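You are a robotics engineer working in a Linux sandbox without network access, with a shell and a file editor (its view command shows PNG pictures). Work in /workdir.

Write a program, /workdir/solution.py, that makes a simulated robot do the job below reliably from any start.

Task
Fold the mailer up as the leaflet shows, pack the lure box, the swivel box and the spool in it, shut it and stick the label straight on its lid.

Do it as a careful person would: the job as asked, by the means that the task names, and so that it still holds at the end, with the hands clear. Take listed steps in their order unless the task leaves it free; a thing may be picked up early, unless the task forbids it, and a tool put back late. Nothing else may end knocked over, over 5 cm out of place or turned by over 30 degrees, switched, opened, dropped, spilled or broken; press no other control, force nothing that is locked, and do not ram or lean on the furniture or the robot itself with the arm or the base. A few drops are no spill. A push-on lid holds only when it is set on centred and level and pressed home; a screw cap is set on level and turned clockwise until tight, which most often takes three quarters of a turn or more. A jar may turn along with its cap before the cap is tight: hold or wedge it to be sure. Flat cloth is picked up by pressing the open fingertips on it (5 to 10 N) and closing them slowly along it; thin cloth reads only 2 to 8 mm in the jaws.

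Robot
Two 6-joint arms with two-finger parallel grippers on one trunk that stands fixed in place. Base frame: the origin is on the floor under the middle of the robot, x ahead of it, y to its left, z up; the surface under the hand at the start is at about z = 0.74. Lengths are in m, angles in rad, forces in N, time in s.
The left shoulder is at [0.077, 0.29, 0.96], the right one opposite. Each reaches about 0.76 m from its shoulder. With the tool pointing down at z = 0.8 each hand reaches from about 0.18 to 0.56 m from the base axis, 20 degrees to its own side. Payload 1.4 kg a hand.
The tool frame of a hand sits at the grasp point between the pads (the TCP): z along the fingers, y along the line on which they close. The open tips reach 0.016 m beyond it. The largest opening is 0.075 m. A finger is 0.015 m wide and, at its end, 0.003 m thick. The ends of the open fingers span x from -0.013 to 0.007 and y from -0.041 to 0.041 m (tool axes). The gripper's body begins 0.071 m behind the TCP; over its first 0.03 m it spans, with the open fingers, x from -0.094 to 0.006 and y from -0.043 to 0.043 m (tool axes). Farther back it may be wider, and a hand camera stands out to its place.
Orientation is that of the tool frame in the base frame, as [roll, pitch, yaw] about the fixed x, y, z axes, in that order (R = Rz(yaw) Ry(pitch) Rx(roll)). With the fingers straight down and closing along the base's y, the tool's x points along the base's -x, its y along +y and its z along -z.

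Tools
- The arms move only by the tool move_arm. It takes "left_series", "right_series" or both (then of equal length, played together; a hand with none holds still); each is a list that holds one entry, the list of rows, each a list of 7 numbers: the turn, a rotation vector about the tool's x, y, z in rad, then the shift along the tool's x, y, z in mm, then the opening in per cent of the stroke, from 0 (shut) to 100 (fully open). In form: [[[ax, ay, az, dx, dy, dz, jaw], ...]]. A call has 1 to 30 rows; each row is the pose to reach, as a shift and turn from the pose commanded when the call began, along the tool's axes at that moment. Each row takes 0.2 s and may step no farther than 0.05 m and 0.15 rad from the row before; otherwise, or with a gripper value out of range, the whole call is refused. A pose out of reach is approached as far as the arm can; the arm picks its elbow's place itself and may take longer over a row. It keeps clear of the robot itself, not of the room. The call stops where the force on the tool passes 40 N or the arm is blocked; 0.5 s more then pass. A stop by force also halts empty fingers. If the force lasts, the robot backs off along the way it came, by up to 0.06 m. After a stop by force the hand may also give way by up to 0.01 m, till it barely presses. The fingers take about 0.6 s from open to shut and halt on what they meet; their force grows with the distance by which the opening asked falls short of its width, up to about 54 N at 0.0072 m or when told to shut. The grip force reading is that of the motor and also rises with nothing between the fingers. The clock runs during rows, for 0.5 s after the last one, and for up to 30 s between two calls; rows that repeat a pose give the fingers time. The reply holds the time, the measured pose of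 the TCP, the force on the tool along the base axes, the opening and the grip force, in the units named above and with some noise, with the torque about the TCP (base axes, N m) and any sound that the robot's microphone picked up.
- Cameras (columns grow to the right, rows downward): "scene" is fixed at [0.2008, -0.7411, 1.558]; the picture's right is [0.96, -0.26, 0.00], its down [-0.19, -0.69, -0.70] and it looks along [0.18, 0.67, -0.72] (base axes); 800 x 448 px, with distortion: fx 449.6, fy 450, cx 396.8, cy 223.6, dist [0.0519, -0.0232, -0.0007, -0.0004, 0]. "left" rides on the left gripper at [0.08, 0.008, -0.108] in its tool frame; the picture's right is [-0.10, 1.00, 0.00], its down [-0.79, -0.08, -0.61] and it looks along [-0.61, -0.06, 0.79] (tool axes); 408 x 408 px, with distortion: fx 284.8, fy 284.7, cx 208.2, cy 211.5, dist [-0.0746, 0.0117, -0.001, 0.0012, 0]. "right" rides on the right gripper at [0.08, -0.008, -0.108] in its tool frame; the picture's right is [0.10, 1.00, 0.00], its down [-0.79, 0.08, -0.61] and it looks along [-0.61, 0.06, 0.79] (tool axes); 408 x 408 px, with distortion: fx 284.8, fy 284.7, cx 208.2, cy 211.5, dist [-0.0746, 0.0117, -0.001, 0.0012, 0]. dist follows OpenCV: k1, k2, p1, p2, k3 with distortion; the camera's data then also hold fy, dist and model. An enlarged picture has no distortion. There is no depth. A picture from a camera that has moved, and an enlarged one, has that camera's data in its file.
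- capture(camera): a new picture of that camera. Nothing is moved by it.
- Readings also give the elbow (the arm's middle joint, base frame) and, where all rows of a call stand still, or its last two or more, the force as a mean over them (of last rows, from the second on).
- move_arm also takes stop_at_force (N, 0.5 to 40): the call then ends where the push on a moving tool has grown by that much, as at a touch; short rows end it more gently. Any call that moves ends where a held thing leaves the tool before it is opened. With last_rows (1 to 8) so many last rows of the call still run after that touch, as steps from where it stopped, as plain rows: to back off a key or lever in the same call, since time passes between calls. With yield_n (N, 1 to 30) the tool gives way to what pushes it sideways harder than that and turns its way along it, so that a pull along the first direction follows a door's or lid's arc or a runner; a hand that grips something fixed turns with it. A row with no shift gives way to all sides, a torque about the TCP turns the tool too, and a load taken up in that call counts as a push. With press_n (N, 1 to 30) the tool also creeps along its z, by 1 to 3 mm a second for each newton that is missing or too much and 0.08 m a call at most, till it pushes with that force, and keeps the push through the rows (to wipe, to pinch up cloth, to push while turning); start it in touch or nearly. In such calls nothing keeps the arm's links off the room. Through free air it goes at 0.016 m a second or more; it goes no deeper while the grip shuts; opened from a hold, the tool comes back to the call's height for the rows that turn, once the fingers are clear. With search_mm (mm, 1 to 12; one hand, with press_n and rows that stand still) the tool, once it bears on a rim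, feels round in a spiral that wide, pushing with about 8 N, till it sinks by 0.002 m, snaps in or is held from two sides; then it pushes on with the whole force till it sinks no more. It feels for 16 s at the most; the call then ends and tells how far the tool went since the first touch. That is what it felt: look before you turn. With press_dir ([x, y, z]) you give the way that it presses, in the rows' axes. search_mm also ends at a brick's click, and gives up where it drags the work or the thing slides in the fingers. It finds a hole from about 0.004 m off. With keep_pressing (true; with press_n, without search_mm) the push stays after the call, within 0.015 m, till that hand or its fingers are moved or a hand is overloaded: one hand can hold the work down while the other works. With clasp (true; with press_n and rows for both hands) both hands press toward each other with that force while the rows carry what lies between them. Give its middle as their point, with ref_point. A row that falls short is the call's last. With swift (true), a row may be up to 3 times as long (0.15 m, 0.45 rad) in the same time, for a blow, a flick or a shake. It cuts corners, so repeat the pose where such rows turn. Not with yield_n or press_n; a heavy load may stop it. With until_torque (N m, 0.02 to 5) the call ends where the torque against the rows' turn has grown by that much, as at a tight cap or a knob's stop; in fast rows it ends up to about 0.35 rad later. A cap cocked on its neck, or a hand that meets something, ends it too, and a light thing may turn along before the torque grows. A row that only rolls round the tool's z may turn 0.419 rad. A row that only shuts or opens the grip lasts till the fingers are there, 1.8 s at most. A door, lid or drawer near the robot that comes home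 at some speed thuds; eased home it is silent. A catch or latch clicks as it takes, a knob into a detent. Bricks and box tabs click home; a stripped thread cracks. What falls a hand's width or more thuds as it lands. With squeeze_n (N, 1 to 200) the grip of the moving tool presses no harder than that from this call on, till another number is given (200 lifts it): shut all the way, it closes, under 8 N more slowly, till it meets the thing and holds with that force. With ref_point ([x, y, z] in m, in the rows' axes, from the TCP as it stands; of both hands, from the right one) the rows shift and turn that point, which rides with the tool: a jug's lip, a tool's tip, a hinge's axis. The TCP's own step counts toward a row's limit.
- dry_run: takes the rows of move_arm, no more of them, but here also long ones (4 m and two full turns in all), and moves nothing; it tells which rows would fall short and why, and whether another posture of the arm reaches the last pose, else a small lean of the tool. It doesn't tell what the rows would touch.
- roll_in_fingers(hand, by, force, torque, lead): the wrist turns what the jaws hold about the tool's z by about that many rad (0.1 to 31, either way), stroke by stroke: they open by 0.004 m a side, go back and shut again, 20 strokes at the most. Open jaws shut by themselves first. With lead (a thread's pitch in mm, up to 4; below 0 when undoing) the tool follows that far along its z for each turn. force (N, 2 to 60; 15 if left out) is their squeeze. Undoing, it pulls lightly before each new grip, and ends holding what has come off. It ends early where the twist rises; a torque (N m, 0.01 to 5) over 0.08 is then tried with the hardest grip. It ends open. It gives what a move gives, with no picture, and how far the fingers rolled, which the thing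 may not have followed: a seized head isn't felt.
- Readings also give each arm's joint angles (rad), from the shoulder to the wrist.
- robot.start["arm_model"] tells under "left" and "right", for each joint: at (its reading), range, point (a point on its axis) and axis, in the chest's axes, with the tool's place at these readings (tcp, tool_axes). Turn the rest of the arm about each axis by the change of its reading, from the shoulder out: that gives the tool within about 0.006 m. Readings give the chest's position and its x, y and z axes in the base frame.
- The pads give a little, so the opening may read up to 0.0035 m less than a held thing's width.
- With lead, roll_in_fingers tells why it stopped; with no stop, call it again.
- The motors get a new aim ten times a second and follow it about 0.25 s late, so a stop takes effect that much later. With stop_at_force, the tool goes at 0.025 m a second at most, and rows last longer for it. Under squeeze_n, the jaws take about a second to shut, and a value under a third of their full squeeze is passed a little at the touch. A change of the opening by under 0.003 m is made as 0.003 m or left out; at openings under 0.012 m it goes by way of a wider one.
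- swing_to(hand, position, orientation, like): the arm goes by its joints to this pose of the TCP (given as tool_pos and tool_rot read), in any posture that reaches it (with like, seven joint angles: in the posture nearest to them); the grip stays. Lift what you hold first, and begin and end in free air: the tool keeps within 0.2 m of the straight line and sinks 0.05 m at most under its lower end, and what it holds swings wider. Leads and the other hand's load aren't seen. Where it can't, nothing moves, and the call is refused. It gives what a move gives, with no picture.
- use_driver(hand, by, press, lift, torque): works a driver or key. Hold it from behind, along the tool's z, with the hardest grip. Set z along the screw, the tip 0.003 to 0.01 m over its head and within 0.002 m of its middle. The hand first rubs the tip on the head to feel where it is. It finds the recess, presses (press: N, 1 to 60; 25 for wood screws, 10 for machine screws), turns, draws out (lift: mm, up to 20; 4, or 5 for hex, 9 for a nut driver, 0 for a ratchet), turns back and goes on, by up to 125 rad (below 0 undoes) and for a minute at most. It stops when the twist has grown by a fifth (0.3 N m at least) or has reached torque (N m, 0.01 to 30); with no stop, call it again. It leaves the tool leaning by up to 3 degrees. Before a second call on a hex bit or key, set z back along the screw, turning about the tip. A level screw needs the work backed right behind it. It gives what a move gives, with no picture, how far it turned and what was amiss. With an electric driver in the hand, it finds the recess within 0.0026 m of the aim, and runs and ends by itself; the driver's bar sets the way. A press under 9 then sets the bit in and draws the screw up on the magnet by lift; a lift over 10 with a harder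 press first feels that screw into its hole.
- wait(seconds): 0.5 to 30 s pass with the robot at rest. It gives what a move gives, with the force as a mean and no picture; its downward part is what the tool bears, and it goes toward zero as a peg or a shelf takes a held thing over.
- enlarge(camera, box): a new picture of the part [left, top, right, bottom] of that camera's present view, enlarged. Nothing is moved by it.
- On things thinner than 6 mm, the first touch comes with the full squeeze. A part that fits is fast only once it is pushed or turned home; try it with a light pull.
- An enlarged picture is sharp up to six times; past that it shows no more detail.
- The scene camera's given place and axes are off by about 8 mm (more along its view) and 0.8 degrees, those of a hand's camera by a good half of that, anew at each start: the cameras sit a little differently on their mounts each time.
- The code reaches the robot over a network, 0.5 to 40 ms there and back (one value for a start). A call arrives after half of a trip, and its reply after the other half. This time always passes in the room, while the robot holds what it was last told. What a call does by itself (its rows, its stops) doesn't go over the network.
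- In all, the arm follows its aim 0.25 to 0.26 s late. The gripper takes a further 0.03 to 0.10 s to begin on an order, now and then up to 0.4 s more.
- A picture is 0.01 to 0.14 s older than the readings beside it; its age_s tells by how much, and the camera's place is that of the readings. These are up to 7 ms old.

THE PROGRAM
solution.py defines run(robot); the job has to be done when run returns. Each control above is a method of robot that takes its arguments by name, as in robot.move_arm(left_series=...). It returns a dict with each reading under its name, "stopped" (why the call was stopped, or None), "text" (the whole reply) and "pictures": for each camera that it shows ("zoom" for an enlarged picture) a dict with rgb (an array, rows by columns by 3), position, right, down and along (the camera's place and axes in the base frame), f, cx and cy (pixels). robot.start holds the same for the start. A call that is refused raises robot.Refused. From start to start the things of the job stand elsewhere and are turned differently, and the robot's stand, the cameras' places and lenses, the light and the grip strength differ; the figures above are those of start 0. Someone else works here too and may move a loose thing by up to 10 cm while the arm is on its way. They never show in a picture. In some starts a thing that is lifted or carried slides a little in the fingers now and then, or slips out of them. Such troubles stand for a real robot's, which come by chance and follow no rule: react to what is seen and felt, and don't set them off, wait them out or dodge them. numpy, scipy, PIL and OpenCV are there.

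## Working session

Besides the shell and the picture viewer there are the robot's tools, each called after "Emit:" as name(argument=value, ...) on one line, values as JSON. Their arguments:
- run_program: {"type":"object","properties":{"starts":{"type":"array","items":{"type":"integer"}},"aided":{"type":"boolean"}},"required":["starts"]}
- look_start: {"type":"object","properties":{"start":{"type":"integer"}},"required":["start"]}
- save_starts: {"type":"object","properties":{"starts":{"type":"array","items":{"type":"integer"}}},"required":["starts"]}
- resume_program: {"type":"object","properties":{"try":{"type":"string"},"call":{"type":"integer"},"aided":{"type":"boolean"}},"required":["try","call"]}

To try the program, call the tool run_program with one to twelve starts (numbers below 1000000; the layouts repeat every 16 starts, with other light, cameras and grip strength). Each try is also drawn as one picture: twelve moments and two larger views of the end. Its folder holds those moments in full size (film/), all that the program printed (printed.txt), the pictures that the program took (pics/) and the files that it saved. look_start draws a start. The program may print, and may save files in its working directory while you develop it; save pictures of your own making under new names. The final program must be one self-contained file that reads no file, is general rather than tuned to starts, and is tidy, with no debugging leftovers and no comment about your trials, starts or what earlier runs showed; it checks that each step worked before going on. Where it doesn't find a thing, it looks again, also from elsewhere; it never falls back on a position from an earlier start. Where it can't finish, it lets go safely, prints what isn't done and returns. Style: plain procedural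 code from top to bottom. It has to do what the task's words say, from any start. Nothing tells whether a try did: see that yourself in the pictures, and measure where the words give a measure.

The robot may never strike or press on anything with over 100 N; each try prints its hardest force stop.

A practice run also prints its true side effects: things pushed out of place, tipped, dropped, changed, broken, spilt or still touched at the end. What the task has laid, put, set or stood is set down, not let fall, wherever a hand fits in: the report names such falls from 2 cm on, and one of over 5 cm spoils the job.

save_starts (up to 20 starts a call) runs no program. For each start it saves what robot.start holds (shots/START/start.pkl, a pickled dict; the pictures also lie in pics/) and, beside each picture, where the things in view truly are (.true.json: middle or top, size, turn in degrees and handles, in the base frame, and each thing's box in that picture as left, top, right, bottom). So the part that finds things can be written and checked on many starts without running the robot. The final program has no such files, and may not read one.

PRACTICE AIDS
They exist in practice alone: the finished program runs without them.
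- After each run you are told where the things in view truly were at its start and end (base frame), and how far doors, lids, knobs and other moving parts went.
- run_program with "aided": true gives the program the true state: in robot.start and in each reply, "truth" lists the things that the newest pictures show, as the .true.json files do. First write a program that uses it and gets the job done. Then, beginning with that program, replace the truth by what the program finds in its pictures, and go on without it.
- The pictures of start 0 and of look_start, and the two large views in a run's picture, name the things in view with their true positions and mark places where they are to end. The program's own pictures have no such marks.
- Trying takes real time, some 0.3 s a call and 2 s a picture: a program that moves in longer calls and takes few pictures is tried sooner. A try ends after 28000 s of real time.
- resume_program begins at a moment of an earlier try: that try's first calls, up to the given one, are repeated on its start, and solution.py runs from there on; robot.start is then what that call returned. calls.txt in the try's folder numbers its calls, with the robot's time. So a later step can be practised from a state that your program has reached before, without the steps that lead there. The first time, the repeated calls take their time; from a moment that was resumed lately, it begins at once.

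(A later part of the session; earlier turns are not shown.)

```bash
cd /workdir && cat src/56_slide.py src/35_things.py
```

```text
# ---------------------------------------------------------------- sliding the blank into place
# Two fingertips push it, in opposite corners of its outline.
# They stand as upright as they can: leaning ones jam on the table.

EAR_CORNER, WING_CORNER = np.array([0.1385, 0.055, 0]), np.array([0.0875, 0.2105, 0])
CORNER_PAIRS = [dict(zip(hands, (-EAR_CORNER * [s, 1, 1], opposite * [s, 1, 1])))
                for opposite in (WING_CORNER, EAR_CORNER) for s in (-1, 1) for hands in (HANDS, HANDS[::-1])]


def in_corners(M, corners, gap=0.006, z=(0, 0)):
    tips = {}
    for h, height in zip(HANDS, z):
        p = put(M, corners[h] + gap * np.sign(corners[h])) + height * UP
        heading, distance = bearing(h, p)
        tips[h] = pointing(p, heading, ramp(distance, (0.25, -3), (0.46, 0), (0.52, 12), (0.64, 40)))
    return tips


def push_cost(M, corners):
    """How awkward it is to push the blank by these corners."""
    tips = in_corners(M, corners)
    margins = [(tips['left'][1, 3] - tips['right'][1, 3] - 0.11) / 3]
    for h, T in tips.items():
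        margins += [1.5 * (T[0, 3] - S['front edge'] - 0.008), (0.6 - bearing(h, T[:3, 3])[1]) / 3]
    if min(margins) > -0.03:
        margins += [m for h, T in tips.items() for m in (reach(h, T), clearance(hand_points(T, 0), ITEMS).min())]
    return 0.1 * tightness(margins)


def strokes_along(path):
    """The cheapest way to push the blank along the path: its cost, and the corners and poses of each stroke."""
    plans = [(0, [(corners, [])]) for corners in CORNER_PAIRS]
    for M in path:
        costs = [push_cost(M, corners) for corners in CORNER_PAIRS]
        plans = [(total + cost, strokes[:-1] + [(strokes[-1][0], strokes[-1][1] + [M])]) for (total, strokes), cost in zip(plans, costs)]
        least, done = min(plans, key=lambda plan: plan[0])
        if len(done[-1][1]) > 3:
            plans = [min(plan, (least + 0.25 + 2 * cost, done + [(corners, [M])]), key=lambda plan: plan[0])
                     for plan, corners, cost in zip(plans, CORNER_PAIRS, costs)]
    return min(plans, key=lambda plan: plan[0])


def can_push(corners, path):
    tips = [in_corners(M, corners) for M in path[:-1:3] + path[-1:]]
    return reachable({h: [t[h] for t in tips] for h in HANDS})


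def plan_slide(goal, but):
    """The strokes of a way to the goal on which the blank stays on the table and clear of things."""
    middle = frame([0, 0.03, 0])
    a, b = [np.r_[(M @ middle)[:2, 3], yaw_of(M)] for M in (S['box'], goal)]
    short, ways = wrap(b[2] - a[2]), []
    vias = [(a + b)[:2] / 2] + list(product(S['front edge'] + np.arange(0.1, 0.27, 0.03), np.arange(-0.16, 0.13, 0.04)))
    for angle, via, share in product([short, short - 2 * np.pi * np.sign(short)][:1 + (abs(short) > 2.2)], vias, (0.1, 0.5)):
        knots = np.array([a, [*via, a[2] + share * angle], [*via, a[2] + (1 - share) * angle], [*b[:2], a[2] + angle]])
        run = np.r_[0, np.cumsum(np.linalg.norm(np.diff(knots, axis=0) * [1, 1, 0.15], axis=1) + 1e-6)]
        path = [flat(*ramp(t, *np.c_[run, knots])) @ inv(middle) for t in np.linspace(0, run[-1], int(run[-1] / 0.01) + 2)]
        gaps = clearance(np.vstack([put(M, OUTLINE) for M in path]), but).reshape(len(path), -1).min(1)
        ways.append((0.05 * tightness(gaps) + run[-1], path))
    plans = []
    for cost, path in sorted(ways, key=lambda way: way[0])[:60]:
        if sum(total < cost for total, _ in plans) < 3:
            pushing, strokes = strokes_along(path)
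            plans.append((cost + pushing, strokes))
    plans = [strokes for _, strokes in sorted(plans, key=lambda plan: plan[0])]
    return next((strokes for strokes in plans[:10] if all(can_push(*stroke) for stroke in strokes)), plans[0])


def push_blank(corners, path):
    def both(stops, step):
        count = max(len(line(S['aim'][h], stops[h], step)) for h in HANDS)
        length = {h: np.linalg.norm(stops[h][:3, 3] - S['aim'][h][:3, 3]) + 1e-6 for h in HANDS}
        return play({h: line(S['aim'][h], stops[h], length[h] / (count - 0.01)) + [stops[h]] for h in HANDS})

    above = in_corners(path[0], corners, 0.009, (0.045, 0.045))
    need(play({h: arc(h, S['aim'][h], above[h]) for h in HANDS}, {h: 0 for h in HANDS}))
    both(in_corners(path[0], corners, 0.009, (0.012, 0.012)), 0.02)
    both(in_corners(path[0], corners, 0.009, (-0.005, -0.005)), 0.004)
    z = np.array([hand(h)[2, 3] - TABLE for h in HANDS])
    tips = [in_corners(path[0], corners, gap, z) for gap in (0.009, 0.005, 0, -0.004, -0.006)]
    tips += [in_corners(M, corners, -0.006, z) for M in path + path[-1:]]
    steps = {h: np.diff([t[h][:3, 3] for t in tips[:1] + tips], axis=0) for h in HANDS}
    drag = {h: [*(2 * d / (np.linalg.norm(d, axis=1)[:, None] + 0.001) - 2.5 * UP)] for h, d in steps.items()}
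    if play({h: [t[h] for t in tips + tips[-1:] * 3] for h in HANDS}, push={h: drag[h] + [-UP, -0.5 * UP] for h in HANDS}):
        print('  touch', z * 1000, [miss(h) for h in HANDS])
        S['box'] = path[-1]
        apart = in_corners(path[-1], corners, 0.008, z + 0.002)
        play({h: line(S['aim'][h], apart[h], 0.01) + [apart[h]] for h in HANDS}, push={h: np.zeros(3) for h in HANDS})
    play({h: line(S['aim'][h], raised(S['aim'][h], 60)) for h in HANDS})


def slide_to(goal):
    """Slide the blank near enough to the goal for its front wall to be lifted and taken."""
    for stroke in range(8):
        error = np.abs(put(goal, OUTLINE) - put(S['box'], OUTLINE)).max()
        print('  slide', round(error * 1000), round(1000 * ease(front_poses())), round(1000 * past_edge(S['box'])))
        if error < 0.008 + 0.002 * stroke or (error < 0.035 + 0.004 * stroke and ease(front_poses()) > 0.01 - 0.001 * stroke
                                              and abs(past_edge(S['box']) + 0.002) > 0.01):
            return
        push_blank(*plan_slide(goal, ())[0])
        travel('left', aside('left'))
        look('right', doubt=2)
    raise Failed('the blank did not slide into place')


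def front_poses():
    """The farthest poses of lifting and taking the front wall."""
    return ([('right', on_back_wall(), 0)] + [('left', at_front_edge(angle, 9), 100) for angle in (0, 25, 50, 80)]
            + [('left', fork('left', 34, 34, radius, -22, 80), 80) for radius in (94, 41)])


def taking_poses(h):
    return [(h, fork(h, 86, 0, 96, -21, 55), 55), (h, fork(h, 90, 0, 41, 0, 0), 0)]


def ear_poses(h):
    return [(h, T, 0) for T in (at(h, [156, 100, 6], 164, 52, -90), at(h, [122, 100, 6], 164, 52, -90), behind_back_ear(h, 125, 28),
                                backed(before_front_ear(h, 0, 82, -16), 70), before_front_ear(h, 175, 82))]


def side_poses(h):
    return ([(h, shifted(on_side(h, *ramp(0, *ROLL)), along(h, 0.018 * EX)), 0)]
            + [(h, on_side(h, *ramp(t, *ROLL)), 60) for t in (9, 22, 31, 45)])


def back_poses():
    return [('right', behind_lid('right', angle, out), 0) for angle, out in ((22, 100), (22, 0), (58, 0), (80, 0), (98, 0))]


def folding_poses():
    return front_poses() + back_poses() + [pose for h in HANDS for pose in taking_poses(h) + ear_poses(h) + side_poses(h)]


def past_edge(M):
    """How far the blank's front edge is from the table's, where a finger is to lift it."""
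    return put(M, [-0.034, -0.1205, 0])[0] - S['front edge']


def make_ready(overview):
    """Choose a place where both hands can fold the blank, and get the items out of the way."""
    map_table(overview)
    for name in ITEMS:
        if name not in S['place']:
            S['place'][name] = seek('left', name)
    if 'feeder' not in S['place']:
        S['place']['feeder'] = seek('right', 'label', FEEDER_TOP)
        travel('right', parked('right'))
    goal = best_place(folding_poses(), {}, (-102, -92, -82), ITEMS, lambda M: tightness(abs(past_edge(M) + 0.002) - 0.01))
    hands = [hand_points(goal @ inv(S['box']) @ T, jaw) for _, T, jaw in folding_poses()]
    used = [X[X[:, 2] < TABLE + 0.035] for X in hands]
    for corners, path in plan_slide(goal, ITEMS):
        used += [put(M, slab) for M in path for slab in SLABS.values()]
        used += [T[:3, 3] + block((-12, 12), (-12, 12), (0,)) for M in path for T in in_corners(M, corners).values()]
    print('goal', goal[:2, 3] * 1000, np.degrees(yaw_of(goal)), S['front edge'], S['left edge'])
    clear_table(distances_from(used))
    travel('left', aside('left'))
    look('right', doubt=2)
    S['station'] = goal


# ---------------------------------------------------------------- finding the things on the table

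SIZES = {'swivel box': (60, 42, 16), 'spool': (54, 54, 17), 'lure box': (95, 36, 17), 'label': (76, 66, 0.1)}
ITEMS = ('swivel box', 'spool', 'lure box')
FEEDER_TOP = TABLE + 0.075


def solid(name):
    """The corners of a thing; those of the feeder are given from the middle of its label."""
    if name == 'feeder':
        return block((-62, 62), (-34, 111), (-75, 1))
    if name == 'open mailer':
        return block((-148, 148), (-50, 55), (0, 235))
    length, width, height = SIZES[name]
    if name == 'spool':
        return np.array([[np.cos(a) * width / 2, np.sin(a) * width / 2, z] for a in np.arange(16) * np.pi / 8
                         for z in (0, height)]) / 1000
    return block((-length / 2, length / 2), (-width / 2, width / 2), (0, height))


def colour_of(pic, name):
    """An image that is 1 on this thing's colour and 0 on the other colours."""
    light, red, green = pic['light'], pic['red'], pic['green']
    if name == 'label':
        return np.clip(np.minimum((light + 0.1) / 0.6, 3 - np.abs(red) / 0.08), 0, 1)
    return np.clip({'swivel box': (-red - 0.12) / 0.5, 'lure box': np.minimum((red - 0.4) / 0.5, (green - 0.08) / 0.2),
                    'spool': np.minimum((green - 0.03) / 0.16, (0.5 - red) / 0.2)}[name], 0, 1)


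def find_in(pic, name, z):
    """Where the thing, resting at height z, is in this picture: how well it matches, and its pose. Or None."""
    image = colour_of(pic, name)
    mask = np.uint8((image > 0.5) & (pic['hidden'] == 0))
    if name == 'spool':
        for ring in cv2.findContours(np.uint8(colour_of(pic, 'lure box') > 0.5), cv2.RETR_EXTERNAL, 1)[0]:
            mask[filled(mask.shape, [ring[:, 0]]) > 0] = 0
    mask = cv2.morphologyEx(mask, cv2.MORPH_CLOSE, np.ones((5, 5)))
    if name == 'label':
        for ring in cv2.findContours(mask, cv2.RETR_EXTERNAL, 1)[0]:
            cv2.fillPoly(mask, [ring], 1)
        mask = cv2.morphologyEx(mask, cv2.MORPH_OPEN, cv2.getStructuringElement(cv2.MORPH_ELLIPSE, (9, 9)))
    found = []
    for ring in cv2.findContours(mask, cv2.RETR_EXTERNAL, cv2.CHAIN_APPROX_NONE)[0]:
        if len(ring) < 50 or ring.min() < 2 or ring.max() > len(mask) - 3:
            continue
        uv = cv2.convexHull(ring)[:, 0]
        corners = cv2.boxPoints(cv2.minAreaRect(np.float32(unproject(pic, uv, z + SIZES[name][2] / 2000)[:, :2])))
        long = max(corners[1] - corners[0], corners[2] - corners[1], key=np.linalg.norm)
        patch = filled(mask.shape, [uv])
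        for yaw in np.arctan2(long[1], long[0]) + np.array([0, np.pi / 2]):
            guess = [*corners.mean(0), yaw]
            shape = shade(pic, [put(flat(*guess, z), solid(name))])
            if np.sum(patch & shape) > 0.55 * np.sum(patch | shape):
                clean = cv2.GaussianBlur(np.maximum(image, cv2.erode(patch, np.ones((3, 3)))), (0, 0), 0.7)
                place, _ = fit_shape(pic, clean, lambda v: [put(flat(*v, z), solid(name))], guess, [0.01, 0.01, 0.3], (4, 3))
                shape = shade(pic, [put(flat(*place, z), solid(name))])
                found.append((np.sum(patch & shape) / np.sum(patch | shape), flat(*place, z)))
    return max((f for f in found if f[0] > 0.62), key=lambda f: f[0], default=None)


def find_best(pics, name, z=TABLE):
    """The thing's pose from the picture that shows it best, or None. Its y points away from the robot."""
    found = [(f[0] - 0.5 * np.linalg.norm(f[1][:3, 3] - pic['T'][:3, 3]), f[1]) for pic in pics
             for f in [find_in(pic, name, z)] if f and f[1][0, 3] < S['front edge'] + 0.5]
    T = max(found, key=lambda f: f[0], default=(0, None))[1]
    return T if T is None or T[0, 1] > 0 else T @ frame(R=turn(2, np.pi))


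def map_table(pics):
    """Find the table's front and left edges, the items, and what stands at the table's back."""
    blank = distances(filled(GRID.shape, [cells(put(S['box'], OUTLINE))]))
    bare = GRID[(blank > 2) & (blank < 12) & (GRID[..., 0] > S['box'][0, 3])]
    for h in HANDS:
        S['grey'][h] = 1 + np.median(np.vstack([sample(pic['rgb'], uv)[in_sight(pic, uv)] for pic in pics
                                                for uv in [project(pic, bare)] if pic['camera'] == h]), 0)
    seen = np.array([(overhead(pic, np.ones_like(pic['red'])) > 0) & (blank > 2) for pic in pics])
    red, light = [np.ma.median(np.ma.array([overhead(tint(pic), pic[key]) for pic in pics], mask=~seen), 0)
                  for key in ('red', 'light')]
    beyond = np.clip(red, 0, 0.1) * 6 - np.clip(light, -0.9, 0)
    x, y = GRID[:, 0, 0], GRID[0, :, 1]
    step = (beyond[:-6] - beyond[6:])[:, np.abs(y) < 0.4].mean(1).filled(0) * (x[3:-3] > 0.17) * (x[3:-3] < S['box'][0, 3])
    S['front edge'] = np.average(x[3:-3], weights=np.maximum(step - 0.7 * step.max(), 0))
    step = (beyond[:, 6:] - beyond[:, :-6])[(x > S['front edge'] + 0.04) & (x < S['front edge'] + 0.4)].mean(0).filled(0)
    S['left edge'] = y[3:-3][np.argmax(step * (y[3:-3] > 0.4))]
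    found = {name: find_best(pics, name) for name in ITEMS}
    found['feeder'] = find_best([pic for pic in pics if pic['camera'] == 'right'], 'label', FEEDER_TOP)
    S['place'] = {name: T for name, T in found.items() if T is not None}
    things = grown(filled(GRID.shape, [cells(put(T, solid(name))) for name, T in S['place'].items()]), 7)
    tall = (cv2.blur(red.filled(0), (5, 5)) > 0.05) & (things == 0)
    tall &= (GRID[..., 0] > S['front edge'] + 0.3) & (GRID[..., 1] < S['left edge'])
    barred = tall & grown(distances(~tall) > 14, 22) | (GRID[..., 1] > S['left edge'] + 0.012)
    S['open'] = CELL * (distances(barred) - distances(barred == 0))
```

```bash
cd /workdir && grep -h "out of reach" runs/075_*/out.txt | cut -c1-420; cat dev/lg.py; cat dev/fk.sh; cat dev/chk.py | head -80
```

```text
  ! 242 None ["right hand out of reach, approached as far as the arm can: row 1 (row 1: the arm can't take that pose from this posture; short by 0.0 m and 0.052 rad)"]
  ! 261 None ["left hand out of reach, approached as far as the arm can: row 13 (row 13: the arm would meet the robot's body; short by 0.007 m and 0.017 rad)"]
  ! 412 None ['left hand out of reach, approached as far as the arm can: row 5 (row 5: joint 4 at its end (1 is at the shoulder); short by 0.023 m and 0.07 rad)']
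  ! 426 None ['left hand out of reach, approached as far as the arm can: row 3 (row 3: joint 4 at its end (1 is at the shoulder); short by 0.01 m and 0.035 rad)']
  ! 431 None ['left hand out of reach, approached as far as the arm can: row 3 (row 3: joint 4 at its end (1 is at the shoulder); short by 0.007 m and 0.052 rad)']
  ! 440 None ["left hand out of reach, approached as far as the arm can: row 4 (row 4: the arm would meet the robot's body; short by 0.007 m and 0.0 rad)"]
  ! 288 None ['left hand out of reach, approached as far as the arm can: row 17 (row 17: the arm would meet the other arm; short by 0.006 m and 0.0 rad)']
  ! 293 None ['left hand out of reach, approached as far as the arm can: row 1 (row 1: the arm would meet the other arm; short by 0.004 m and 0.017 rad)']
  ! 418 None ['left hand out of reach, approached as far as the arm can: row 25 (row 25: the arm would meet the other arm; short by 0.008 m and 0.017 rad)']
  ! 325 None ["right hand out of reach, approached as far as the arm can: row 5 (row 5: the arm would meet the robot's body; short by 0.009 m and 0.035 rad)", 'heard: click']
  ! 564 None ['left hand out of reach, approached as far as the arm can: row 5 (row 5: the arm would meet the other arm; short by 0.004 m and 0.0 rad)']
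  ! 397 None ['left hand out of reach, approached as far as the arm can: row 1 (row 1: joint 4 at its end (1 is at the shoulder); short by 0.017 m and 0.087 rad)']
  ! 411 None ['left hand out of reach, approached as far as the arm can: row 2 (row 2: joint 4 at its end (1 is at the shoulder); short by 0.024 m and 0.087 rad)']
import pickle,sys
exec(open('/workdir/dev/chk.py').read())
def load(run,state):
    global L
    L={e['n']:e for e in pickle.load(open(f'/workdir/runs/{run}/log.pkl','rb'))}
    d=pickle.load(open(f'/workdir/runs/{state}','rb')); S.update(d['S'])
def show(h,ns):
    for n in ns:
        e=L[n]; M=S['box']
        if h+'_tool_pos' in e['r']:
            S['reply']=e['r']; print(n,e['name'],'at',(inv(M)@hand(h))[:3,3]*1000,'aim',(inv(M)@e['aim'][h])[:3,3]*1000,'w',e['r'][h+'_grip_width'],'F',M[:3,:3].T@e['r'][h+'_contact_force'],end=' ')
        else: print(n,e['name'],end=' ')
        T={t['name']:t for t in e['r'].get('truth',[])}
        print((put(inv(M),T['mailer']['centre'])*1000,T['mailer']['yaw']) if 'mailer' in T else '',' '.join(f"{v}={T['mailer '+k]['now']:.0f}" for k,v in SHORT.items() if 'mailer '+k in T and abs(T['mailer '+k]['now'])>1.5))
#!/bin/bash
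# fk.sh "1 2 3" "4 5 6"
cd /workdir; i=0; for k in "$@"; do i=$((i+1)); timeout 500 python3 dev/fake.py $k > /tmp/fk$i.txt 2>&1 & done; wait
for j in $(seq $i); do cat /tmp/fk$j.txt; done | sed -E 's/([0-9]\.[0-9]{2})[0-9]{6,}/\1/g; s/    shift//; s/ease/e/' | tr '\n' '|' | sed 's/    goal/\n goal/g' | cut -c1-${W:-700}; echo
# offline clearance tool: exec after src files
import glob
for f_ in sorted(glob.glob('/workdir/src/[1-8]*.py')): exec(open(f_).read())
exec(open('/workdir/dev/dbg.py').read())
from scipy.spatial import ConvexHull
S['offset']={h:np.zeros(6) for h in HANDS}
S['box']=flat(0.42,0.02,-np.pi/2)
def rect(x0,x1,y0,y1): return [(x0,y0),(x1,y0),(x1,y1),(x0,y1)]
POLY={'floor':rect(-93.2,93.2,-47.5,47.5),'front':rect(-89.8,89.8,-120.5,-47.5),'back':rect(-89.8,89.8,47.5,120.5),'lid':rect(-82,82,120.5,212.4),
 'tuck':[(-77.4,212.4),(77.4,212.4),(77.4,262),(60,280),(-60,280),(-77.4,262)]}
ear=[(89.8,51),(133.2,53),(133.2,102.5),(108.6,117.3),(89.8,118.7)]
for s in (-1,1):
    for n,p in (('back ear',ear),('front ear',[(x,-y) for x,y in ear]),('outer',rect(93.2,166.4,-49,49)),('top',rect(166.4,173.1,-44.7,44.7)),('inner',[(173.1,-44.7),(244.2,-41.7),(244.2,41.7),(173.1,44.7)]),
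      ('wing',[(82,122),(92.1,124.6),(113.9,133.3),(138.2,153.7),(146,163),(146,183.5),(82,206.3)])): POLY[(n,s)]=[(s*x,y) for x,y in p]
def _pts(p):
    p=np.array(p,float); e=[a+(b-a)*t for a,b in zip(p,np.roll(p,-1,0)) for t in np.arange(0,1,2/np.linalg.norm(b-a))]
    g=np.mgrid[p[:,0].min():p[:,0].max():4,p[:,1].min():p[:,1].max():4].reshape(2,-1).T; E=ConvexHull(p).equations
    return np.c_[(q:=np.vstack([e,g[(g@E[:,:2].T+E[:,2]).max(1)<0]])),np.full(len(q),1.5)]/1000
PTS={k:_pts(p) for k,p in POLY.items()}
def box_(x0,x1,y0,y1,z0,z1): return [(x,y,z) for x in(x0,x1) for y in(y0,y1) for z in(z0,z1)]
def parts(jaw):
    w=jaw*.375; P={}
    for s in(-1,1):
        P['f%+d'%s]=[(x,s*(w+t),z) for z,x0,th in((0,-6,2.5),(-29,-39,6.5)) for x in(x0,6) for t in(0,th)]
        P['F%+d'%s]=[(x,s*(w+t),z) for z,x0,th in((-29,-39,6.5),(-76,-94,22),(-87,-94,22)) for x in(x0,6) for t in(0,th)]
    P['body']=box_(-96,7,-44,44,-126,-87); P['motor']=box_(-80,-8,-36,36,-215,-126); P['cam']=box_(58,103,-25,25,-150,-112); P['brk']=box_(0,70,-18,18,-145,-122)
    return {k:np.array(v)/1000 for k,v in P.items()}
_E={}
def eqs(jaw):
    j=round(jaw)
    if j not in _E: _E[j]={k:(v,np.unique(ConvexHull(v).equations.round(6),axis=0)) for k,v in parts(j).items()}
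    return _E[j]
def nm(k): return k if isinstance(k,str) else k[0].replace(' ','_')+'%+d'%k[1]
def gaps(T,jaw,ang,lim=8,M=None):
    M=S['box'] if M is None else M; out={}
    for k,p in PTS.items():
        q=put(inv(T)@M@panel(k,ang),p)
        d={n:(q@E[:,:3].T+E[:,3]).max(1).min()*1000-1.5 for n,(v,E) in eqs(jaw).items()}; n=min(d,key=d.get)
        if d[n]<lim: out[nm(k)]=f'{n}:{d[n]:.0f}'
    return out
def check(h,T,jaw,ang,tag='',lim=8,other=None,M=None):
    q=joints_for(h,T); m=np.minimum(q-LIMITS[:,0],LIMITS[:,1]-q); V={k:put(T,v[0]) for k,v in eqs(jaw).items()}
    hi=np.vstack([v for k,v in V.items() if k[0]!='f']); al=np.vstack(list(V.values())); mid=al[np.abs(al[:,1])<0.42]
    s=f'{tag} {h[0]} room {np.degrees(m.min()):.0f}(j{m.argmin()+1}) z{(hi[:,2].min()-TABLE)*1000:.0f} x{mid[:,0].min()*1000 if len(mid) else 999:.0f}'
    if other is not None: s+=' apart %.0f'%(apart_(h,T,other)*1000)
    print(s,' '.join(f'{k}={v}' for k,v in gaps(T,jaw,ang,lim,M).items()))
SPH=[(np.array(w),g) for w,g in [([[0.0, -50.1, 16.1, 22.0, 170.0], [0.0, 133.2, -31.2, 81.8, 50.0], [0.0, 190.4, 41.4, 82.9, 15.9], [0.0, 258.8, 2.4, 58.9, 42.9], [1.0, -4.2, -8.6, -6.3, 42.4], [1.0, 40.1, 1.8, 14.1, 40.9], [1.0, 78.9, -1.2, 81.2, 27.9], [2.0, -8.4, -21.7, 47.3, 12.9], [2.0, 31.7, 73.7, 2.8, 0.4], [3.0, -41.0, 55.4, -95.4, 10.8], [3.0, -72.7, -19.3, -87.5, 31.6], [3.0, 81.8, 24.9, -141.5, 26.2], [3.0, -82.6, 35.4, -107.2, 17.3], [3.0, -19.2, 3.3, -75.7, 31.9], [3.0, -13.0, -25.6, -14.3, 30.2]], 0.04454690396200822), ([[0.0, -38.1, 11.2, 23.7, 163.2], [0.0, 145.5, -34.3, 82.8, 44.5], [0.0, 186.5, 29.8, 85.6, 21.7], [0.0, 246.1, -18.2, 54.4, 35.5], [1.0, 36.1, 14.9, 2.6, 29.0], [1.0, 109.6, -17.3, -6.0, 13.2], [1.0, 36.4, -5.3, 37.4, 35.3], [2.0, 3.9, -1.9, 78.2, 29.3], [2.0, 38.6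, 64.6, 15.5, -4.7], [3.0, -83.3, 35.0, -106.8, 17.4], [3.0, -80.5, -17.5, -93.3, 23.5], [3.0, 94.3, 20.0, -143.2, 20.7], [3.0, -47.2, -14.7, -64.4, 33.9], [3.0, -23.2, 14.2, -87.7, 29.8], [3.0, 11.8, -27.2, -1.9, 23.6]], 0.04193580981540673)]]
def links(h,T):
    q=joints_for(h,T); s=SIDE[h]; R=turn(2,-s*q[0]); p=np.array([0.06,0.3*s,0.96])+R@[0.02,0,0]; out=[]
    for a,l in ((q[1],[0,0,0.264]),(q[2]-np.pi/2,[0.245,0,0.06]),(q[3],[0.074,0,0])):
        R=R@turn(1,a); out.append(frame(p,R)); p=p+R@l
    return np.array(out[1:]+[frame(p,R@turn(2,s*(q[4]-np.pi/2))),T])
def apart_(h,A,B,why=False):
    La,Lb=links(h,A),links(OTHER[h],B); r=[]
    for w,g in SPH:
        own=w[:,0].astype(int); f=lambda L:np.einsum('kij,kj->ki',L[own,:3,:3],w[:,1:4]/1000)+L[own,:3,3]
        d=np.linalg.norm(f(La)[:,None]-f(Lb)[None],axis=2)-(w[:,4,None]+w[:,4])/1000+g*((own[:,None]==3)&(own==3)); r.append((d.min(),np.unravel_index(d.argmin(),d.shape)))
    return [(round(d*1000),int(i),int(j)) for d,(i,j) in r] if why else min(d for d,_ in r)
def ordered(h,T,F):
    q=joints_for(h,T); return forward(h,q+sag(h,q,np.array(F,float)))
PLACES=((0.41,0.05),(0.46,-0.03),(0.46,0.06))
def search(h,tips,states,others=(),jaw=0,ignore=(),heads=range(0,360,15),leans=(0,10,20,30,40,50,58),rolls=range(-180,180,30),top=6,push=18):
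    """states: list of (angles, move of the blank); others: poses of other hand in mailer frame"""
    out=[]; B=S['box']; S['box']=np.eye(4); Ms=[flat(x,y,-np.pi/2) for x,y in PLACES]
    V0=np.vstack([v[0] for k,v in eqs(jaw).items() if k[0]!='f'])
    for p in tips:
      for hd in heads:
        for lean in leans:
          for roll in rolls:
            T=at(h,p,hd,lean,roll); V=put(T,V0)
            if V[:,2].min()<0.012 or put(Ms[0],V)[:,0].min()<0.19: continue
            r=np.degrees(min(room(h,M@T) for M in Ms))
            if r<8: continue
            a=min([apart_(h,ordered(h,M@T,[0,0,-push]),M@O)*1000 for O in others for M in Ms]+[99])
            if a<-5: continue
            g=min([float(v.split(':')[1]) for ang,M in states for k,v in gaps(T,jaw,ang,20,M).items() if k not in ignore]+[20])
            out.append((min(g,r*0.8,a),g,round(r),round(a),tuple(p),hd,lean,roll))
    S['box']=B
    for o in sorted(out,reverse=True)[:top]: print('  score %.0f gap %.0f room %d apart %d'%o[:4],*o[4:])
def trace(h,steps,other=None,ignore=(),lim=8,places=None):
```

```bash
cd /workdir && for k in 21 25 28 29 31; do echo "== $k"; sed -n '/== T /,$p' runs/075_start$k/out.txt | cut -c1-200 | head -30; done
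```

```text
== 21
== T 349 692
  [351] look l 0.93 M(467,-21,-61) err(-0,-2,-0.7) Lid=3/3 Tuck=41/42
[355] in: M(473,-27,741,y-62,t0) F=90 B=91 Lid=43 Tuck=128 lfe=89 lbe~=89 lO=90 lT=81 lI=98 lW=91 rfe~=90 rbe~=89 rO~=90 rT~=90 rI~=89 rW=92
[4.8 2.8 4.3] 0.0394
[358] hooked: M(455,-38,741,y-62,t0) F=90 B=91 Lid=22 Tuck=70 lfe=89 lbe~=89 lO=90 lT=81 lI=98 lW=91 rfe~=90 rbe~=89 rO~=90 rT~=90 rI~=89 rW=92
[0.7 4.4 0.5] 0.0707
  [361] look l 0.94 M(449,-34,-60) err(-1,0,-1.4) Lid=21/19 Tuck=73/70
[365] in: M(473,-34,741,y-65,t0) F=90 B=91 Lid=72 Tuck=79 lfe=89 lbe~=89 lO=90 lT=81 lI=98 lW=91 rfe~=90 rbe~=89 rO~=90 rT=90 rI~=89 rW=92
[12.  -3.5 -9.7] 0.0393
[368] hooked: M(471,-37,741,y-64,t0) F=90 B=91 Lid=52 Tuck=76 lfe~=89 lbe~=89 lO=90 lT=81 lI=98 lW=91 rfe~=90 rbe~=89 rO~=90 rT=90 rI=90 rW=92
[ 2.   1.9 -0.5] 0.0707
  [371] look l 0.90 M(462,-33,-64) err(-0,4,0.1) Lid=38/37 Tuck=76/70
[375] in: M(466,-41,741,y-63,t0) F=91 B=91 Lid=85 Tuck=57 lfe~=89 lbe~=89 lO=90 lT=81 lI=98 lW=90 rfe~=90 rbe~=89 rO~=90 rT=90 rI~=90 rW=92
[13.1  2.7 -8. ] 0.0389
[378] hooked: M(446,-60,741,y-53,t0) F=91 B=91 Lid=74 Tuck=55 lfe~=89 lbe~=89 lO=90 lT=81 lI=98 lW=90 rfe~=90 rbe~=89 rO~=90 rT=90 rI~=90 rW=92
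[1.1 6.  3.6] 0.0702
  [381] look l 0.83 M(431,-58,-49) err(-1,2,-0.1) Lid=49/46 Tuck=57/55
[386] in: M(434,-68,741,y-48,t0) F=91 B=91 Lid=85 Tuck=56 lfe~=89 lbe~=89 lO=90 lT=81 lI=98 lW=90 rfe~=90 rbe~=89 rO=90 rT=90 rI~=90 rW=92
[11.9  6.2 -6.8] 0.0408
[389] hooked: M(417,-93,741,y-40,t0) F=91 B=91 Lid=74 Tuck=55 lfe~=89 lbe~=89 lO=90 lT=81 lI=98 lW=90 rfe~=89 rbe~=89 rO=90 rT=90 rI~=90 rW=92
[-1.3  6.1  3.9] 0.0709
  [392] look l 0.82 M(408,-93,-37) err(-3,0,-0.0) Lid=52/49 Tuck=56/55
[397] in: M(409,-101,741,y-38,t0) F=91 B=91 Lid=84 Tuck=62 lfe~=89 lbe~=89 lO=90 lT=81 lI=98 lW=90 rfe=89 rbe~=89 rO~=90 rT=90 rI~=90 rW=92
[ 8.6  7.7 -5.7] 0.0388
[400] hooked: M(395,-131,741,y-31,t0) F=91 B=91 Lid=74 Tuck=58 lfe=89 lbe~=89 lO=90 lT=81 lI=98 lW=90 rfe~=89 rbe~=89 rO=90 rT=90 rI~=90 rW=92
[-2.2  5.4  6.5] 0.07
  [403] look l 0.71 M(389,-132,-28) err(-4,1,-0.0) Lid=52/50 Tuck=59/58
[407] in: M(389,-142,741,y-28,t0) F=91 B=91 Lid=84 Tuck=62 lfe=89 lbe~=89 lO=90 lT=81 lI=98 lW=90 rfe~=89 rbe~=89 rO=90 rT=90 rI~=90 rW=92
[ 4.6  8.4 -4.3] 0.0389
[410] hooked: M(372,-159,741,y-25,t0) F=91 B=91 Lid=65 Tuck=58 lfe=89 lbe~=89 lO=90 lT=81 lI=98 lW=90 rfe~=89 rbe~=89 rO=90 rT=90 rI~=90 rW=92
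== 25
== T 361 713
  [363] look l 0.95 M(481,39,-58) err(-0,0,-0.1) Lid=4/2 Tuck=36/39
[367] in: M(495,41,741,y-58,t0) F=91 B=91 Lid=44 Tuck=131 lfe~=89 lbe~=89 lO=90 lT=81 lI=98 lW=90 rfe~=89 rbe~=89 rO~=90 rT=91 rI~=88 rW=91
[2.3 6.6 5.4] 0.0392
[370] hooked: M(480,26,741,y-55,t0) F=90 B=91 Lid=23 Tuck=72 lfe~=89 lbe~=89 lO=90 lT=81 lI=98 lW=90 rfe~=89 rbe~=89 rO~=90 rT=91 rI~=88 rW=90
[-3.5  5.3  3.5] 0.0704
  [373] look l 0.97 M(465,23,-56) err(-1,-0,-0.6) Lid=19/18 Tuck=72/70
[377] in: M(492,35,741,y-60,t0) F=90 B=91 Lid=76 Tuck=81 lfe~=89 lbe~=89 lO=90 lT=81 lI=98 lW=90 rfe=89 rbe~=89 rO~=90 rT=91 rI~=89 rW=90
[ 11.9  -2.  -11.1] 0.0416
[380] hooked: M(491,31,741,y-59,t0) F=90 B=91 Lid=54 Tuck=76 lfe~=89 lbe~=89 lO=90 lT=81 lI=98 lW=90 rfe=89 rbe~=89 rO~=90 rT=91 rI~=89 rW=90
[ 0.2  1.7 -0.4] 0.0704
  [383] look l 0.98 M(476,27,-60) err(-1,1,0.5) Lid=41/40 Tuck=75/72
[387] in: M(485,27,741,y-56,t0) F=91 B=91 Lid=85 Tuck=58 lfe~=89 lbe~=89 lO=90 lT=81 lI=98 lW=90 rfe~=89 rbe~=89 rO~=90 rT=91 rI~=89 rW=90
[11.2  2.9 -3.4] 0.0416
[390] hooked: M(470,6,741,y-49,t0) F=91 B=91 Lid=76 Tuck=56 lfe~=89 lbe~=89 lO=90 lT=81 lI=98 lW=90 rfe~=89 rbe~=89 rO~=90 rT=91 rI~=89 rW=90
[-2.8  6.4  5.8] 0.0704
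  [393] look l 0.95 M(450,-1,-47) err(-2,1,0.8) Lid=49/47 Tuck=57/57
[398] in: M(459,-2,741,y-44,t0) F=91 B=91 Lid=85 Tuck=59 lfe~=89 lbe~=89 lO=90 lT=81 lI=98 lW=90 rfe~=89 rbe~=89 rO~=90 rT=91 rI=89 rW=90
[10.9  4.5 -2.4] 0.04
[401] hooked: M(447,-24,741,y-38,t0) F=91 B=91 Lid=79 Tuck=56 lfe~=89 lbe~=89 lO=90 lT=81 lI=98 lW=90 rfe~=89 rbe~=89 rO~=90 rT=91 rI=89 rW=90
[0.3 7.4 3. ] 0.0712
  [404] look l 0.95 M(428,-31,-37) err(-3,-0,0.3) Lid=52/50 Tuck=57/57
[409] in: M(438,-37,741,y-33,t0) F=91 B=91 Lid=85 Tuck=62 lfe~=89 lbe~=89 lO=90 lT=81 lI=98 lW=90 rfe~=89 rbe~=89 rO~=90 rT=91 rI=89 rW=90
[ 8.4  5.7 -1.4] 0.0408
[412] hooked: M(427,-63,741,y-24,t0) F=91 B=91 Lid=74 Tuck=57 lfe~=89 lbe~=89 lO=90 lT=81 lI=98 lW=90 rfe~=89 rbe~=89 rO~=90 rT=91 rI=89 rW=90
[-2.9  4.7  8.7] 0.0708
  [415] look l 0.96 M(412,-72,-22) err(-6,1,0.5) Lid=53/51 Tuck=56/57
  ! 418 None ['left hand out of reach, approached as far as the arm can: row 25 (row 25: the arm would meet the other arm; short by 0.008 m and 0.017 rad)']
FAILED shut a move was cut short ['shut_lid:1842', 'tuck_in:1763', 'follow:923', 'need:915']
[424] fail: M(422,-72,741,y-20,t0) F=91 B=91 Lid=68 Tuck=63 lfe~=89 lbe~=89 lO=90 lT=81 lI=98 lW=90 rfe~=89 rbe~=89 rO=90 rT=91 rI=89 rW=90
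== 28
== T 483 954
  [485] look l 0.97 M(491,68,-70) err(3,0,-0.6) Lid=3/2 Tuck=37/38
[489] in: M(488,72,741,y-69,t0) F=90 B=91 Lid=55 Tuck=113 lfe~=89 lbe~=89 lO=90 lT=80 lI=99 lW=91 rfe~=90 rbe~=89 rO~=90 rT=90 rI~=89 rW=90
[ 1.9 -3.1  1.5] 0.0396
[492] hooked: M(490,70,741,y-69,t0) F=90 B=91 Lid=40 Tuck=95 lfe~=89 lbe~=89 lO=90 lT=80 lI=99 lW=91 rfe~=90 rbe~=89 rO~=90 rT=90 rI~=89 rW=90
[-5.5  4.6  5.1] 0.0702
  [495] look l 0.89 M(486,66,-68) err(4,2,-0.2) Lid=28/27 Tuck=68/64
[499] in: M(501,73,741,y-71,t0) F=90 B=91 Lid=72 Tuck=67 lfe~=89 lbe~=89 lO=90 lT=80 lI=100 lW=91 rfe~=90 rbe~=89 rO~=90 rT=90 rI~=89 rW=90
[10.6 -5.6 -8.7] 0.0407
[502] hooked: M(502,72,741,y-71,t0) F=90 B=91 Lid=52 Tuck=70 lfe=89 lbe~=89 lO=90 lT=80 lI=100 lW=91 rfe~=90 rbe~=89 rO~=90 rT~=90 rI~=89 rW=90
[-1.1  2.4  2.4] 0.0709
  [505] look l 0.92 M(498,67,-70) err(2,4,0.1) Lid=37/36 Tuck=69/64
[509] in: M(509,75,741,y-71,t0) F=90 B=91 Lid=74 Tuck=65 lfe=89 lbe~=89 lO=90 lT=80 lI=100 lW=91 rfe~=89 rbe~=89 rO~=90 rT~=90 rI~=89 rW=90
[ 11.8 -10.4 -10.8] 0.04
[512] hooked: M(510,75,741,y-71,t0) F=90 B~=91 Lid=53 Tuck=70 lfe=89 lbe~=89 lO=90 lT=80 lI=100 lW=91 rfe~=89 rbe~=89 rO~=90 rT=90 rI~=89 rW=90
[-1.5  0.5  2.3] 0.0705
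  [515] look l 0.90 M(509,69,-72) err(3,4,-0.0) Lid=40/40 Tuck=69/64
[519] in: M(510,75,745,y-71,t5) F=90 B=91 Lid=84 Tuck=58 lfe=89 lbe~=89 lO=90 lT=80 lI=100 lW=91 rfe~=89 rbe~=89 rO~=90 rT~=90 rI~=90 rW=90
[ 9.7  0.3 -4.6] 0.0416
[522] hooked: M(489,68,741,y-61,t0) F=90 B=91 Lid=75 Tuck=54 lfe~=89 lbe~=89 lO=90 lT=80 lI=100 lW=91 rfe~=89 rbe~=89 rO~=90 rT=90 rI~=90 rW=90
[-1.   7.2  6.1] 0.0706
  [525] look l 0.93 M(489,62,-62) err(2,2,-0.0) Lid=48/47 Tuck=57/54
[529] in: M(484,67,742,y-58,t0) F=90 B=91 Lid=85 Tuck=54 lfe~=89 lbe~=89 lO=90 lT=80 lI=100 lW=91 rfe~=89 rbe~=89 rO~=90 rT=90 rI~=90 rW=90
[11.8  1.1 -6.3] 0.0402
[532] hooked: M(468,52,741,y-50,t0) F=91 B=91 Lid=76 Tuck=51 lfe~=89 lbe~=89 lO=90 lT=80 lI=100 lW=91 rfe~=89 rbe~=89 rO~=90 rT=90 rI=90 rW=90
[-0.3  5.6  3.6] 0.0705
  [535] look l 0.88 M(465,45,-49) err(2,2,0.0) Lid=51/49 Tuck=53/51
[540] in: M(459,48,741,y-45,t0) F=91 B=91 Lid=86 Tuck=51 lfe~=89 lbe~=89 lO=90 lT=80 lI=100 lW=91 rfe~=89 rbe~=89 rO~=90 rT=90 rI~=90 rW=90
[11.9  0.6 -6.4] 0.0402
[543] hooked: M(448,32,741,y-38,t0) F=91 B=91 Lid=76 Tuck=49 lfe~=89 lbe~=89 lO=90 lT=80 lI=100 lW=91 rfe~=89 rbe~=89 rO~=90 rT=90 rI~=90 rW=90
== 29
== T 365 724
  [367] look l 0.99 M(453,-10,-72) err(-2,-1,-0.5) Lid=6/6 Tuck=36/37
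[371] in: M(461,5,741,y-71,t0) F=90 B=91 Lid=48 Tuck=126 lfe~=89 lbe~=89 lO=90 lT=82 lI=98 lW=91 rfe~=89 rbe~=89 rO~=90 rT=92 rI~=88 rW=90
[2.  3.2 5.9] 0.0389
[374] hooked: M(446,-6,741,y-69,t0) F=90 B=91 Lid=25 Tuck=69 lfe~=89 lbe~=89 lO=90 lT=82 lI=98 lW=91 rfe~=89 rbe~=89 rO~=90 rT=92 rI~=88 rW=90
[-4.9  4.4  6.6] 0.0706
  [377] look l 0.55 M(449,-15,-62) err(-4,-13,-9.3) Lid=32/22 Tuck=42/65
  [379] look l 0.38 M(456,-19,-60) err(-12,-17,-12.1) Lid=36/18 Tuck=45/65
  [381] look l 0.99 M(436,-21,-72) err(-4,1,0.7) Lid=19/18 Tuck=64/65
[385] in: M(461,0,741,y-77,t0) F=90 B=91 Lid=75 Tuck=69 lfe~=89 lbe~=89 lO=90 lT=82 lI=98 lW=91 rfe~=89 rbe~=89 rO~=90 rT=91 rI~=88 rW=90
[ 13.4  -4.1 -10.5] 0.0406
[388] hooked: M(461,-2,741,y-76,t0) F=90 B~=91 Lid=54 Tuck=70 lfe=89 lbe~=89 lO=90 lT=82 lI=98 lW=91 rfe~=89 rbe~=89 rO~=90 rT=91 rI~=88 rW=90
[0.9 1.6 1.2] 0.0709
  [391] look l 0.97 M(450,-17,-78) err(-1,1,0.3) Lid=40/38 Tuck=69/68
[395] in: M(460,-3,742,y-76,t1) F=90 B=91 Lid=85 Tuck=58 lfe=89 lbe~=89 lO=90 lT=82 lI=98 lW=91 rfe~=89 rbe~=89 rO~=90 rT=91 rI~=88 rW~=90
[11.5  6.8 -3.3] 0.0413
[398] hooked: M(441,-14,741,y-69,t0) F=91 B=91 Lid=76 Tuck=55 lfe~=89 lbe~=89 lO=90 lT=82 lI=98 lW=91 rfe~=89 rbe~=89 rO~=90 rT=91 rI~=88 rW=90
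[-4.1  8.9  7. ] 0.0709
  [401] look l 0.94 M(427,-28,-70) err(-2,2,0.4) Lid=48/47 Tuck=57/55
[405] in: M(430,-16,741,y-64,t0) F=91 B=91 Lid=86 Tuck=52 lfe~=89 lbe~=89 lO=90 lT=82 lI=98 lW=91 rfe~=89 rbe~=89 rO~=90 rT=91 rI~=88 rW=90
[11.3  1.1 -5. ] 0.0416
[408] hooked: M(420,-23,741,y-60,t0) F=91 B=91 Lid=78 Tuck=53 lfe~=89 lbe~=89 lO=90 lT=82 lI=98 lW=91 rfe~=89 rbe~=89 rO~=90 rT=91 rI~=88 rW=90
[-1.8  5.8  4.9] 0.0709
  [411] look l 0.92 M(409,-37,-62) err(-1,1,0.7) Lid=51/50 Tuck=55/53
[416] in: M(414,-26,741,y-57,t0) F=91 B=91 Lid=86 Tuck=52 lfe~=89 lbe~=89 lO=90 lT=82 lI=98 lW=91 rfe~=89 rbe~=89 rO~=90 rT=91 rI~=88 rW=90
[11.6  3.1 -4.9] 0.0413
[419] hooked: M(401,-37,741,y-51,t0) F=91 B=91 Lid=78 Tuck=53 lfe~=89 lbe~=89 lO=90 lT=82 lI=98 lW=91 rfe~=89 rbe~=89 rO~=90 rT=91 rI~=88 rW=90
[-0.2  7.7  3.3] 0.0703
  [422] look l 0.94 M(390,-52,-53) err(-3,1,0.2) Lid=53/52 Tuck=54/53
[427] in: M(396,-42,741,y-49,t0) F=91 B=91 Lid=85 Tuck=56 lfe~=89 lbe~=89 lO=90 lT=82 lI=98 lW=91 rfe~=89 rbe~=89 rO~=90 rT=91 rI~=88 rW=90
== 31
== T 334 664
  [336] look l 1.00 M(474,-15,-65) err(-0,-3,-0.3) Lid=6/5 Tuck=39/40
[340] in: M(484,-3,741,y-64,t0) F=90 B=91 Lid=45 Tuck=126 lfe=89 lbe~=89 lO=90 lT=82 lI=97 lW=88 rfe~=89 rbe~=89 rO~=90 rT~=91 rI~=89 rW=88
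[0.9 0.4 7.2] 0.0393
[343] hooked: M(468,-14,742,y-62,t0) F=90 B=91 Lid=24 Tuck=69 lfe=89 lbe~=89 lO=90 lT=82 lI=97 lW=87 rfe~=89 rbe~=89 rO~=90 rT~=91 rI~=89 rW=88
[-4.5  1.2  5.2] 0.0704
  [346] look l 0.97 M(458,-26,-63) err(-1,-2,-0.2) Lid=21/21 Tuck=69/68
[350] in: M(487,-7,741,y-65,t0) F=90 B=91 Lid=73 Tuck=76 lfe=89 lbe~=89 lO=90 lT=82 lI=97 lW=89 rfe~=89 rbe~=89 rO~=90 rT~=91 rI~=89 rW=89
[ 9.6 -5.2 -7.8] 0.0409
[353] hooked: M(487,-9,741,y-64,t0) F=90 B=91 Lid=53 Tuck=73 lfe=89 lbe~=89 lO=90 lT=82 lI=97 lW=89 rfe~=89 rbe~=89 rO~=90 rT~=91 rI~=89 rW=89
[0.3 1.1 2.1] 0.0702
  [356] look l 0.98 M(474,-22,-66) err(-1,-0,0.3) Lid=38/37 Tuck=72/68
[360] in: M(479,-13,741,y-61,t0) F=91 B=91 Lid=86 Tuck=55 lfe=89 lbe~=89 lO=90 lT=82 lI=97 lW=89 rfe~=89 rbe~=89 rO~=90 rT=90 rI~=89 rW~=88
[11.   0.7 -5.4] 0.0416
[363] hooked: M(462,-31,741,y-55,t0) F=91 B=91 Lid=72 Tuck=54 lfe~=89 lbe~=89 lO=90 lT=82 lI=97 lW=89 rfe~=89 rbe~=89 rO~=90 rT=90 rI~=89 rW=89
[-2.7  6.7  8.7] 0.0708
  [366] look l 0.95 M(444,-46,-54) err(-1,-1,0.5) Lid=49/47 Tuck=55/54
[371] in: M(451,-37,741,y-50,t0) F=91 B=91 Lid=85 Tuck=56 lfe~=89 lbe~=89 lO=90 lT=82 lI=97 lW=89 rfe=89 rbe~=89 rO=90 rT=90 rI~=89 rW=89
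[10.8  2.6 -4. ] 0.0398
[374] hooked: M(435,-58,741,y-43,t0) F=91 B=91 Lid=76 Tuck=54 lfe=89 lbe~=89 lO=90 lT=82 lI=97 lW=89 rfe~=89 rbe~=89 rO=90 rT=90 rI~=89 rW=89
[-0.2  5.2  3.8] 0.0708
  [377] look l 0.96 M(420,-73,-43) err(-3,-1,0.3) Lid=52/50 Tuck=55/54
[382] in: M(428,-66,741,y-40,t0) F=91 B=91 Lid=85 Tuck=60 lfe=89 lbe~=89 lO=90 lT=82 lI=97 lW=89 rfe=89 rbe~=89 rO~=90 rT=90 rI~=89 rW=89
[ 9.2  6.5 -2. ] 0.0414
[385] hooked: M(413,-92,741,y-29,t0) F=91 B=91 Lid=75 Tuck=57 lfe=89 lbe~=89 lO=90 lT=82 lI=97 lW=89 rfe~=89 rbe~=89 rO~=90 rT=90 rI=89 rW=89
[-1.5  3.7  6.7] 0.0708
  [388] look l 0.95 M(400,-108,-29) err(-6,0,0.5) Lid=53/52 Tuck=56/57
[392] in: M(406,-107,741,y-23,t0) F=91 B=91 Lid=85 Tuck=60 lfe=89 lbe~=89 lO=90 lT=82 lI=97 lW=89 rfe~=89 rbe~=89 rO~=90 rT=90 rI=89 rW=89
[ 6.3  3.7 -1.8] 0.0414
[395] hooked: M(400,-135,741,y-16,t0) F=91 B=91 Lid=68 Tuck=57 lfe=89 lbe~=89 lO=90 lT=82 lI=97 lW=89 rfe~=89 rbe~=89 rO~=90 rT=90 rI=89 rW=89
```

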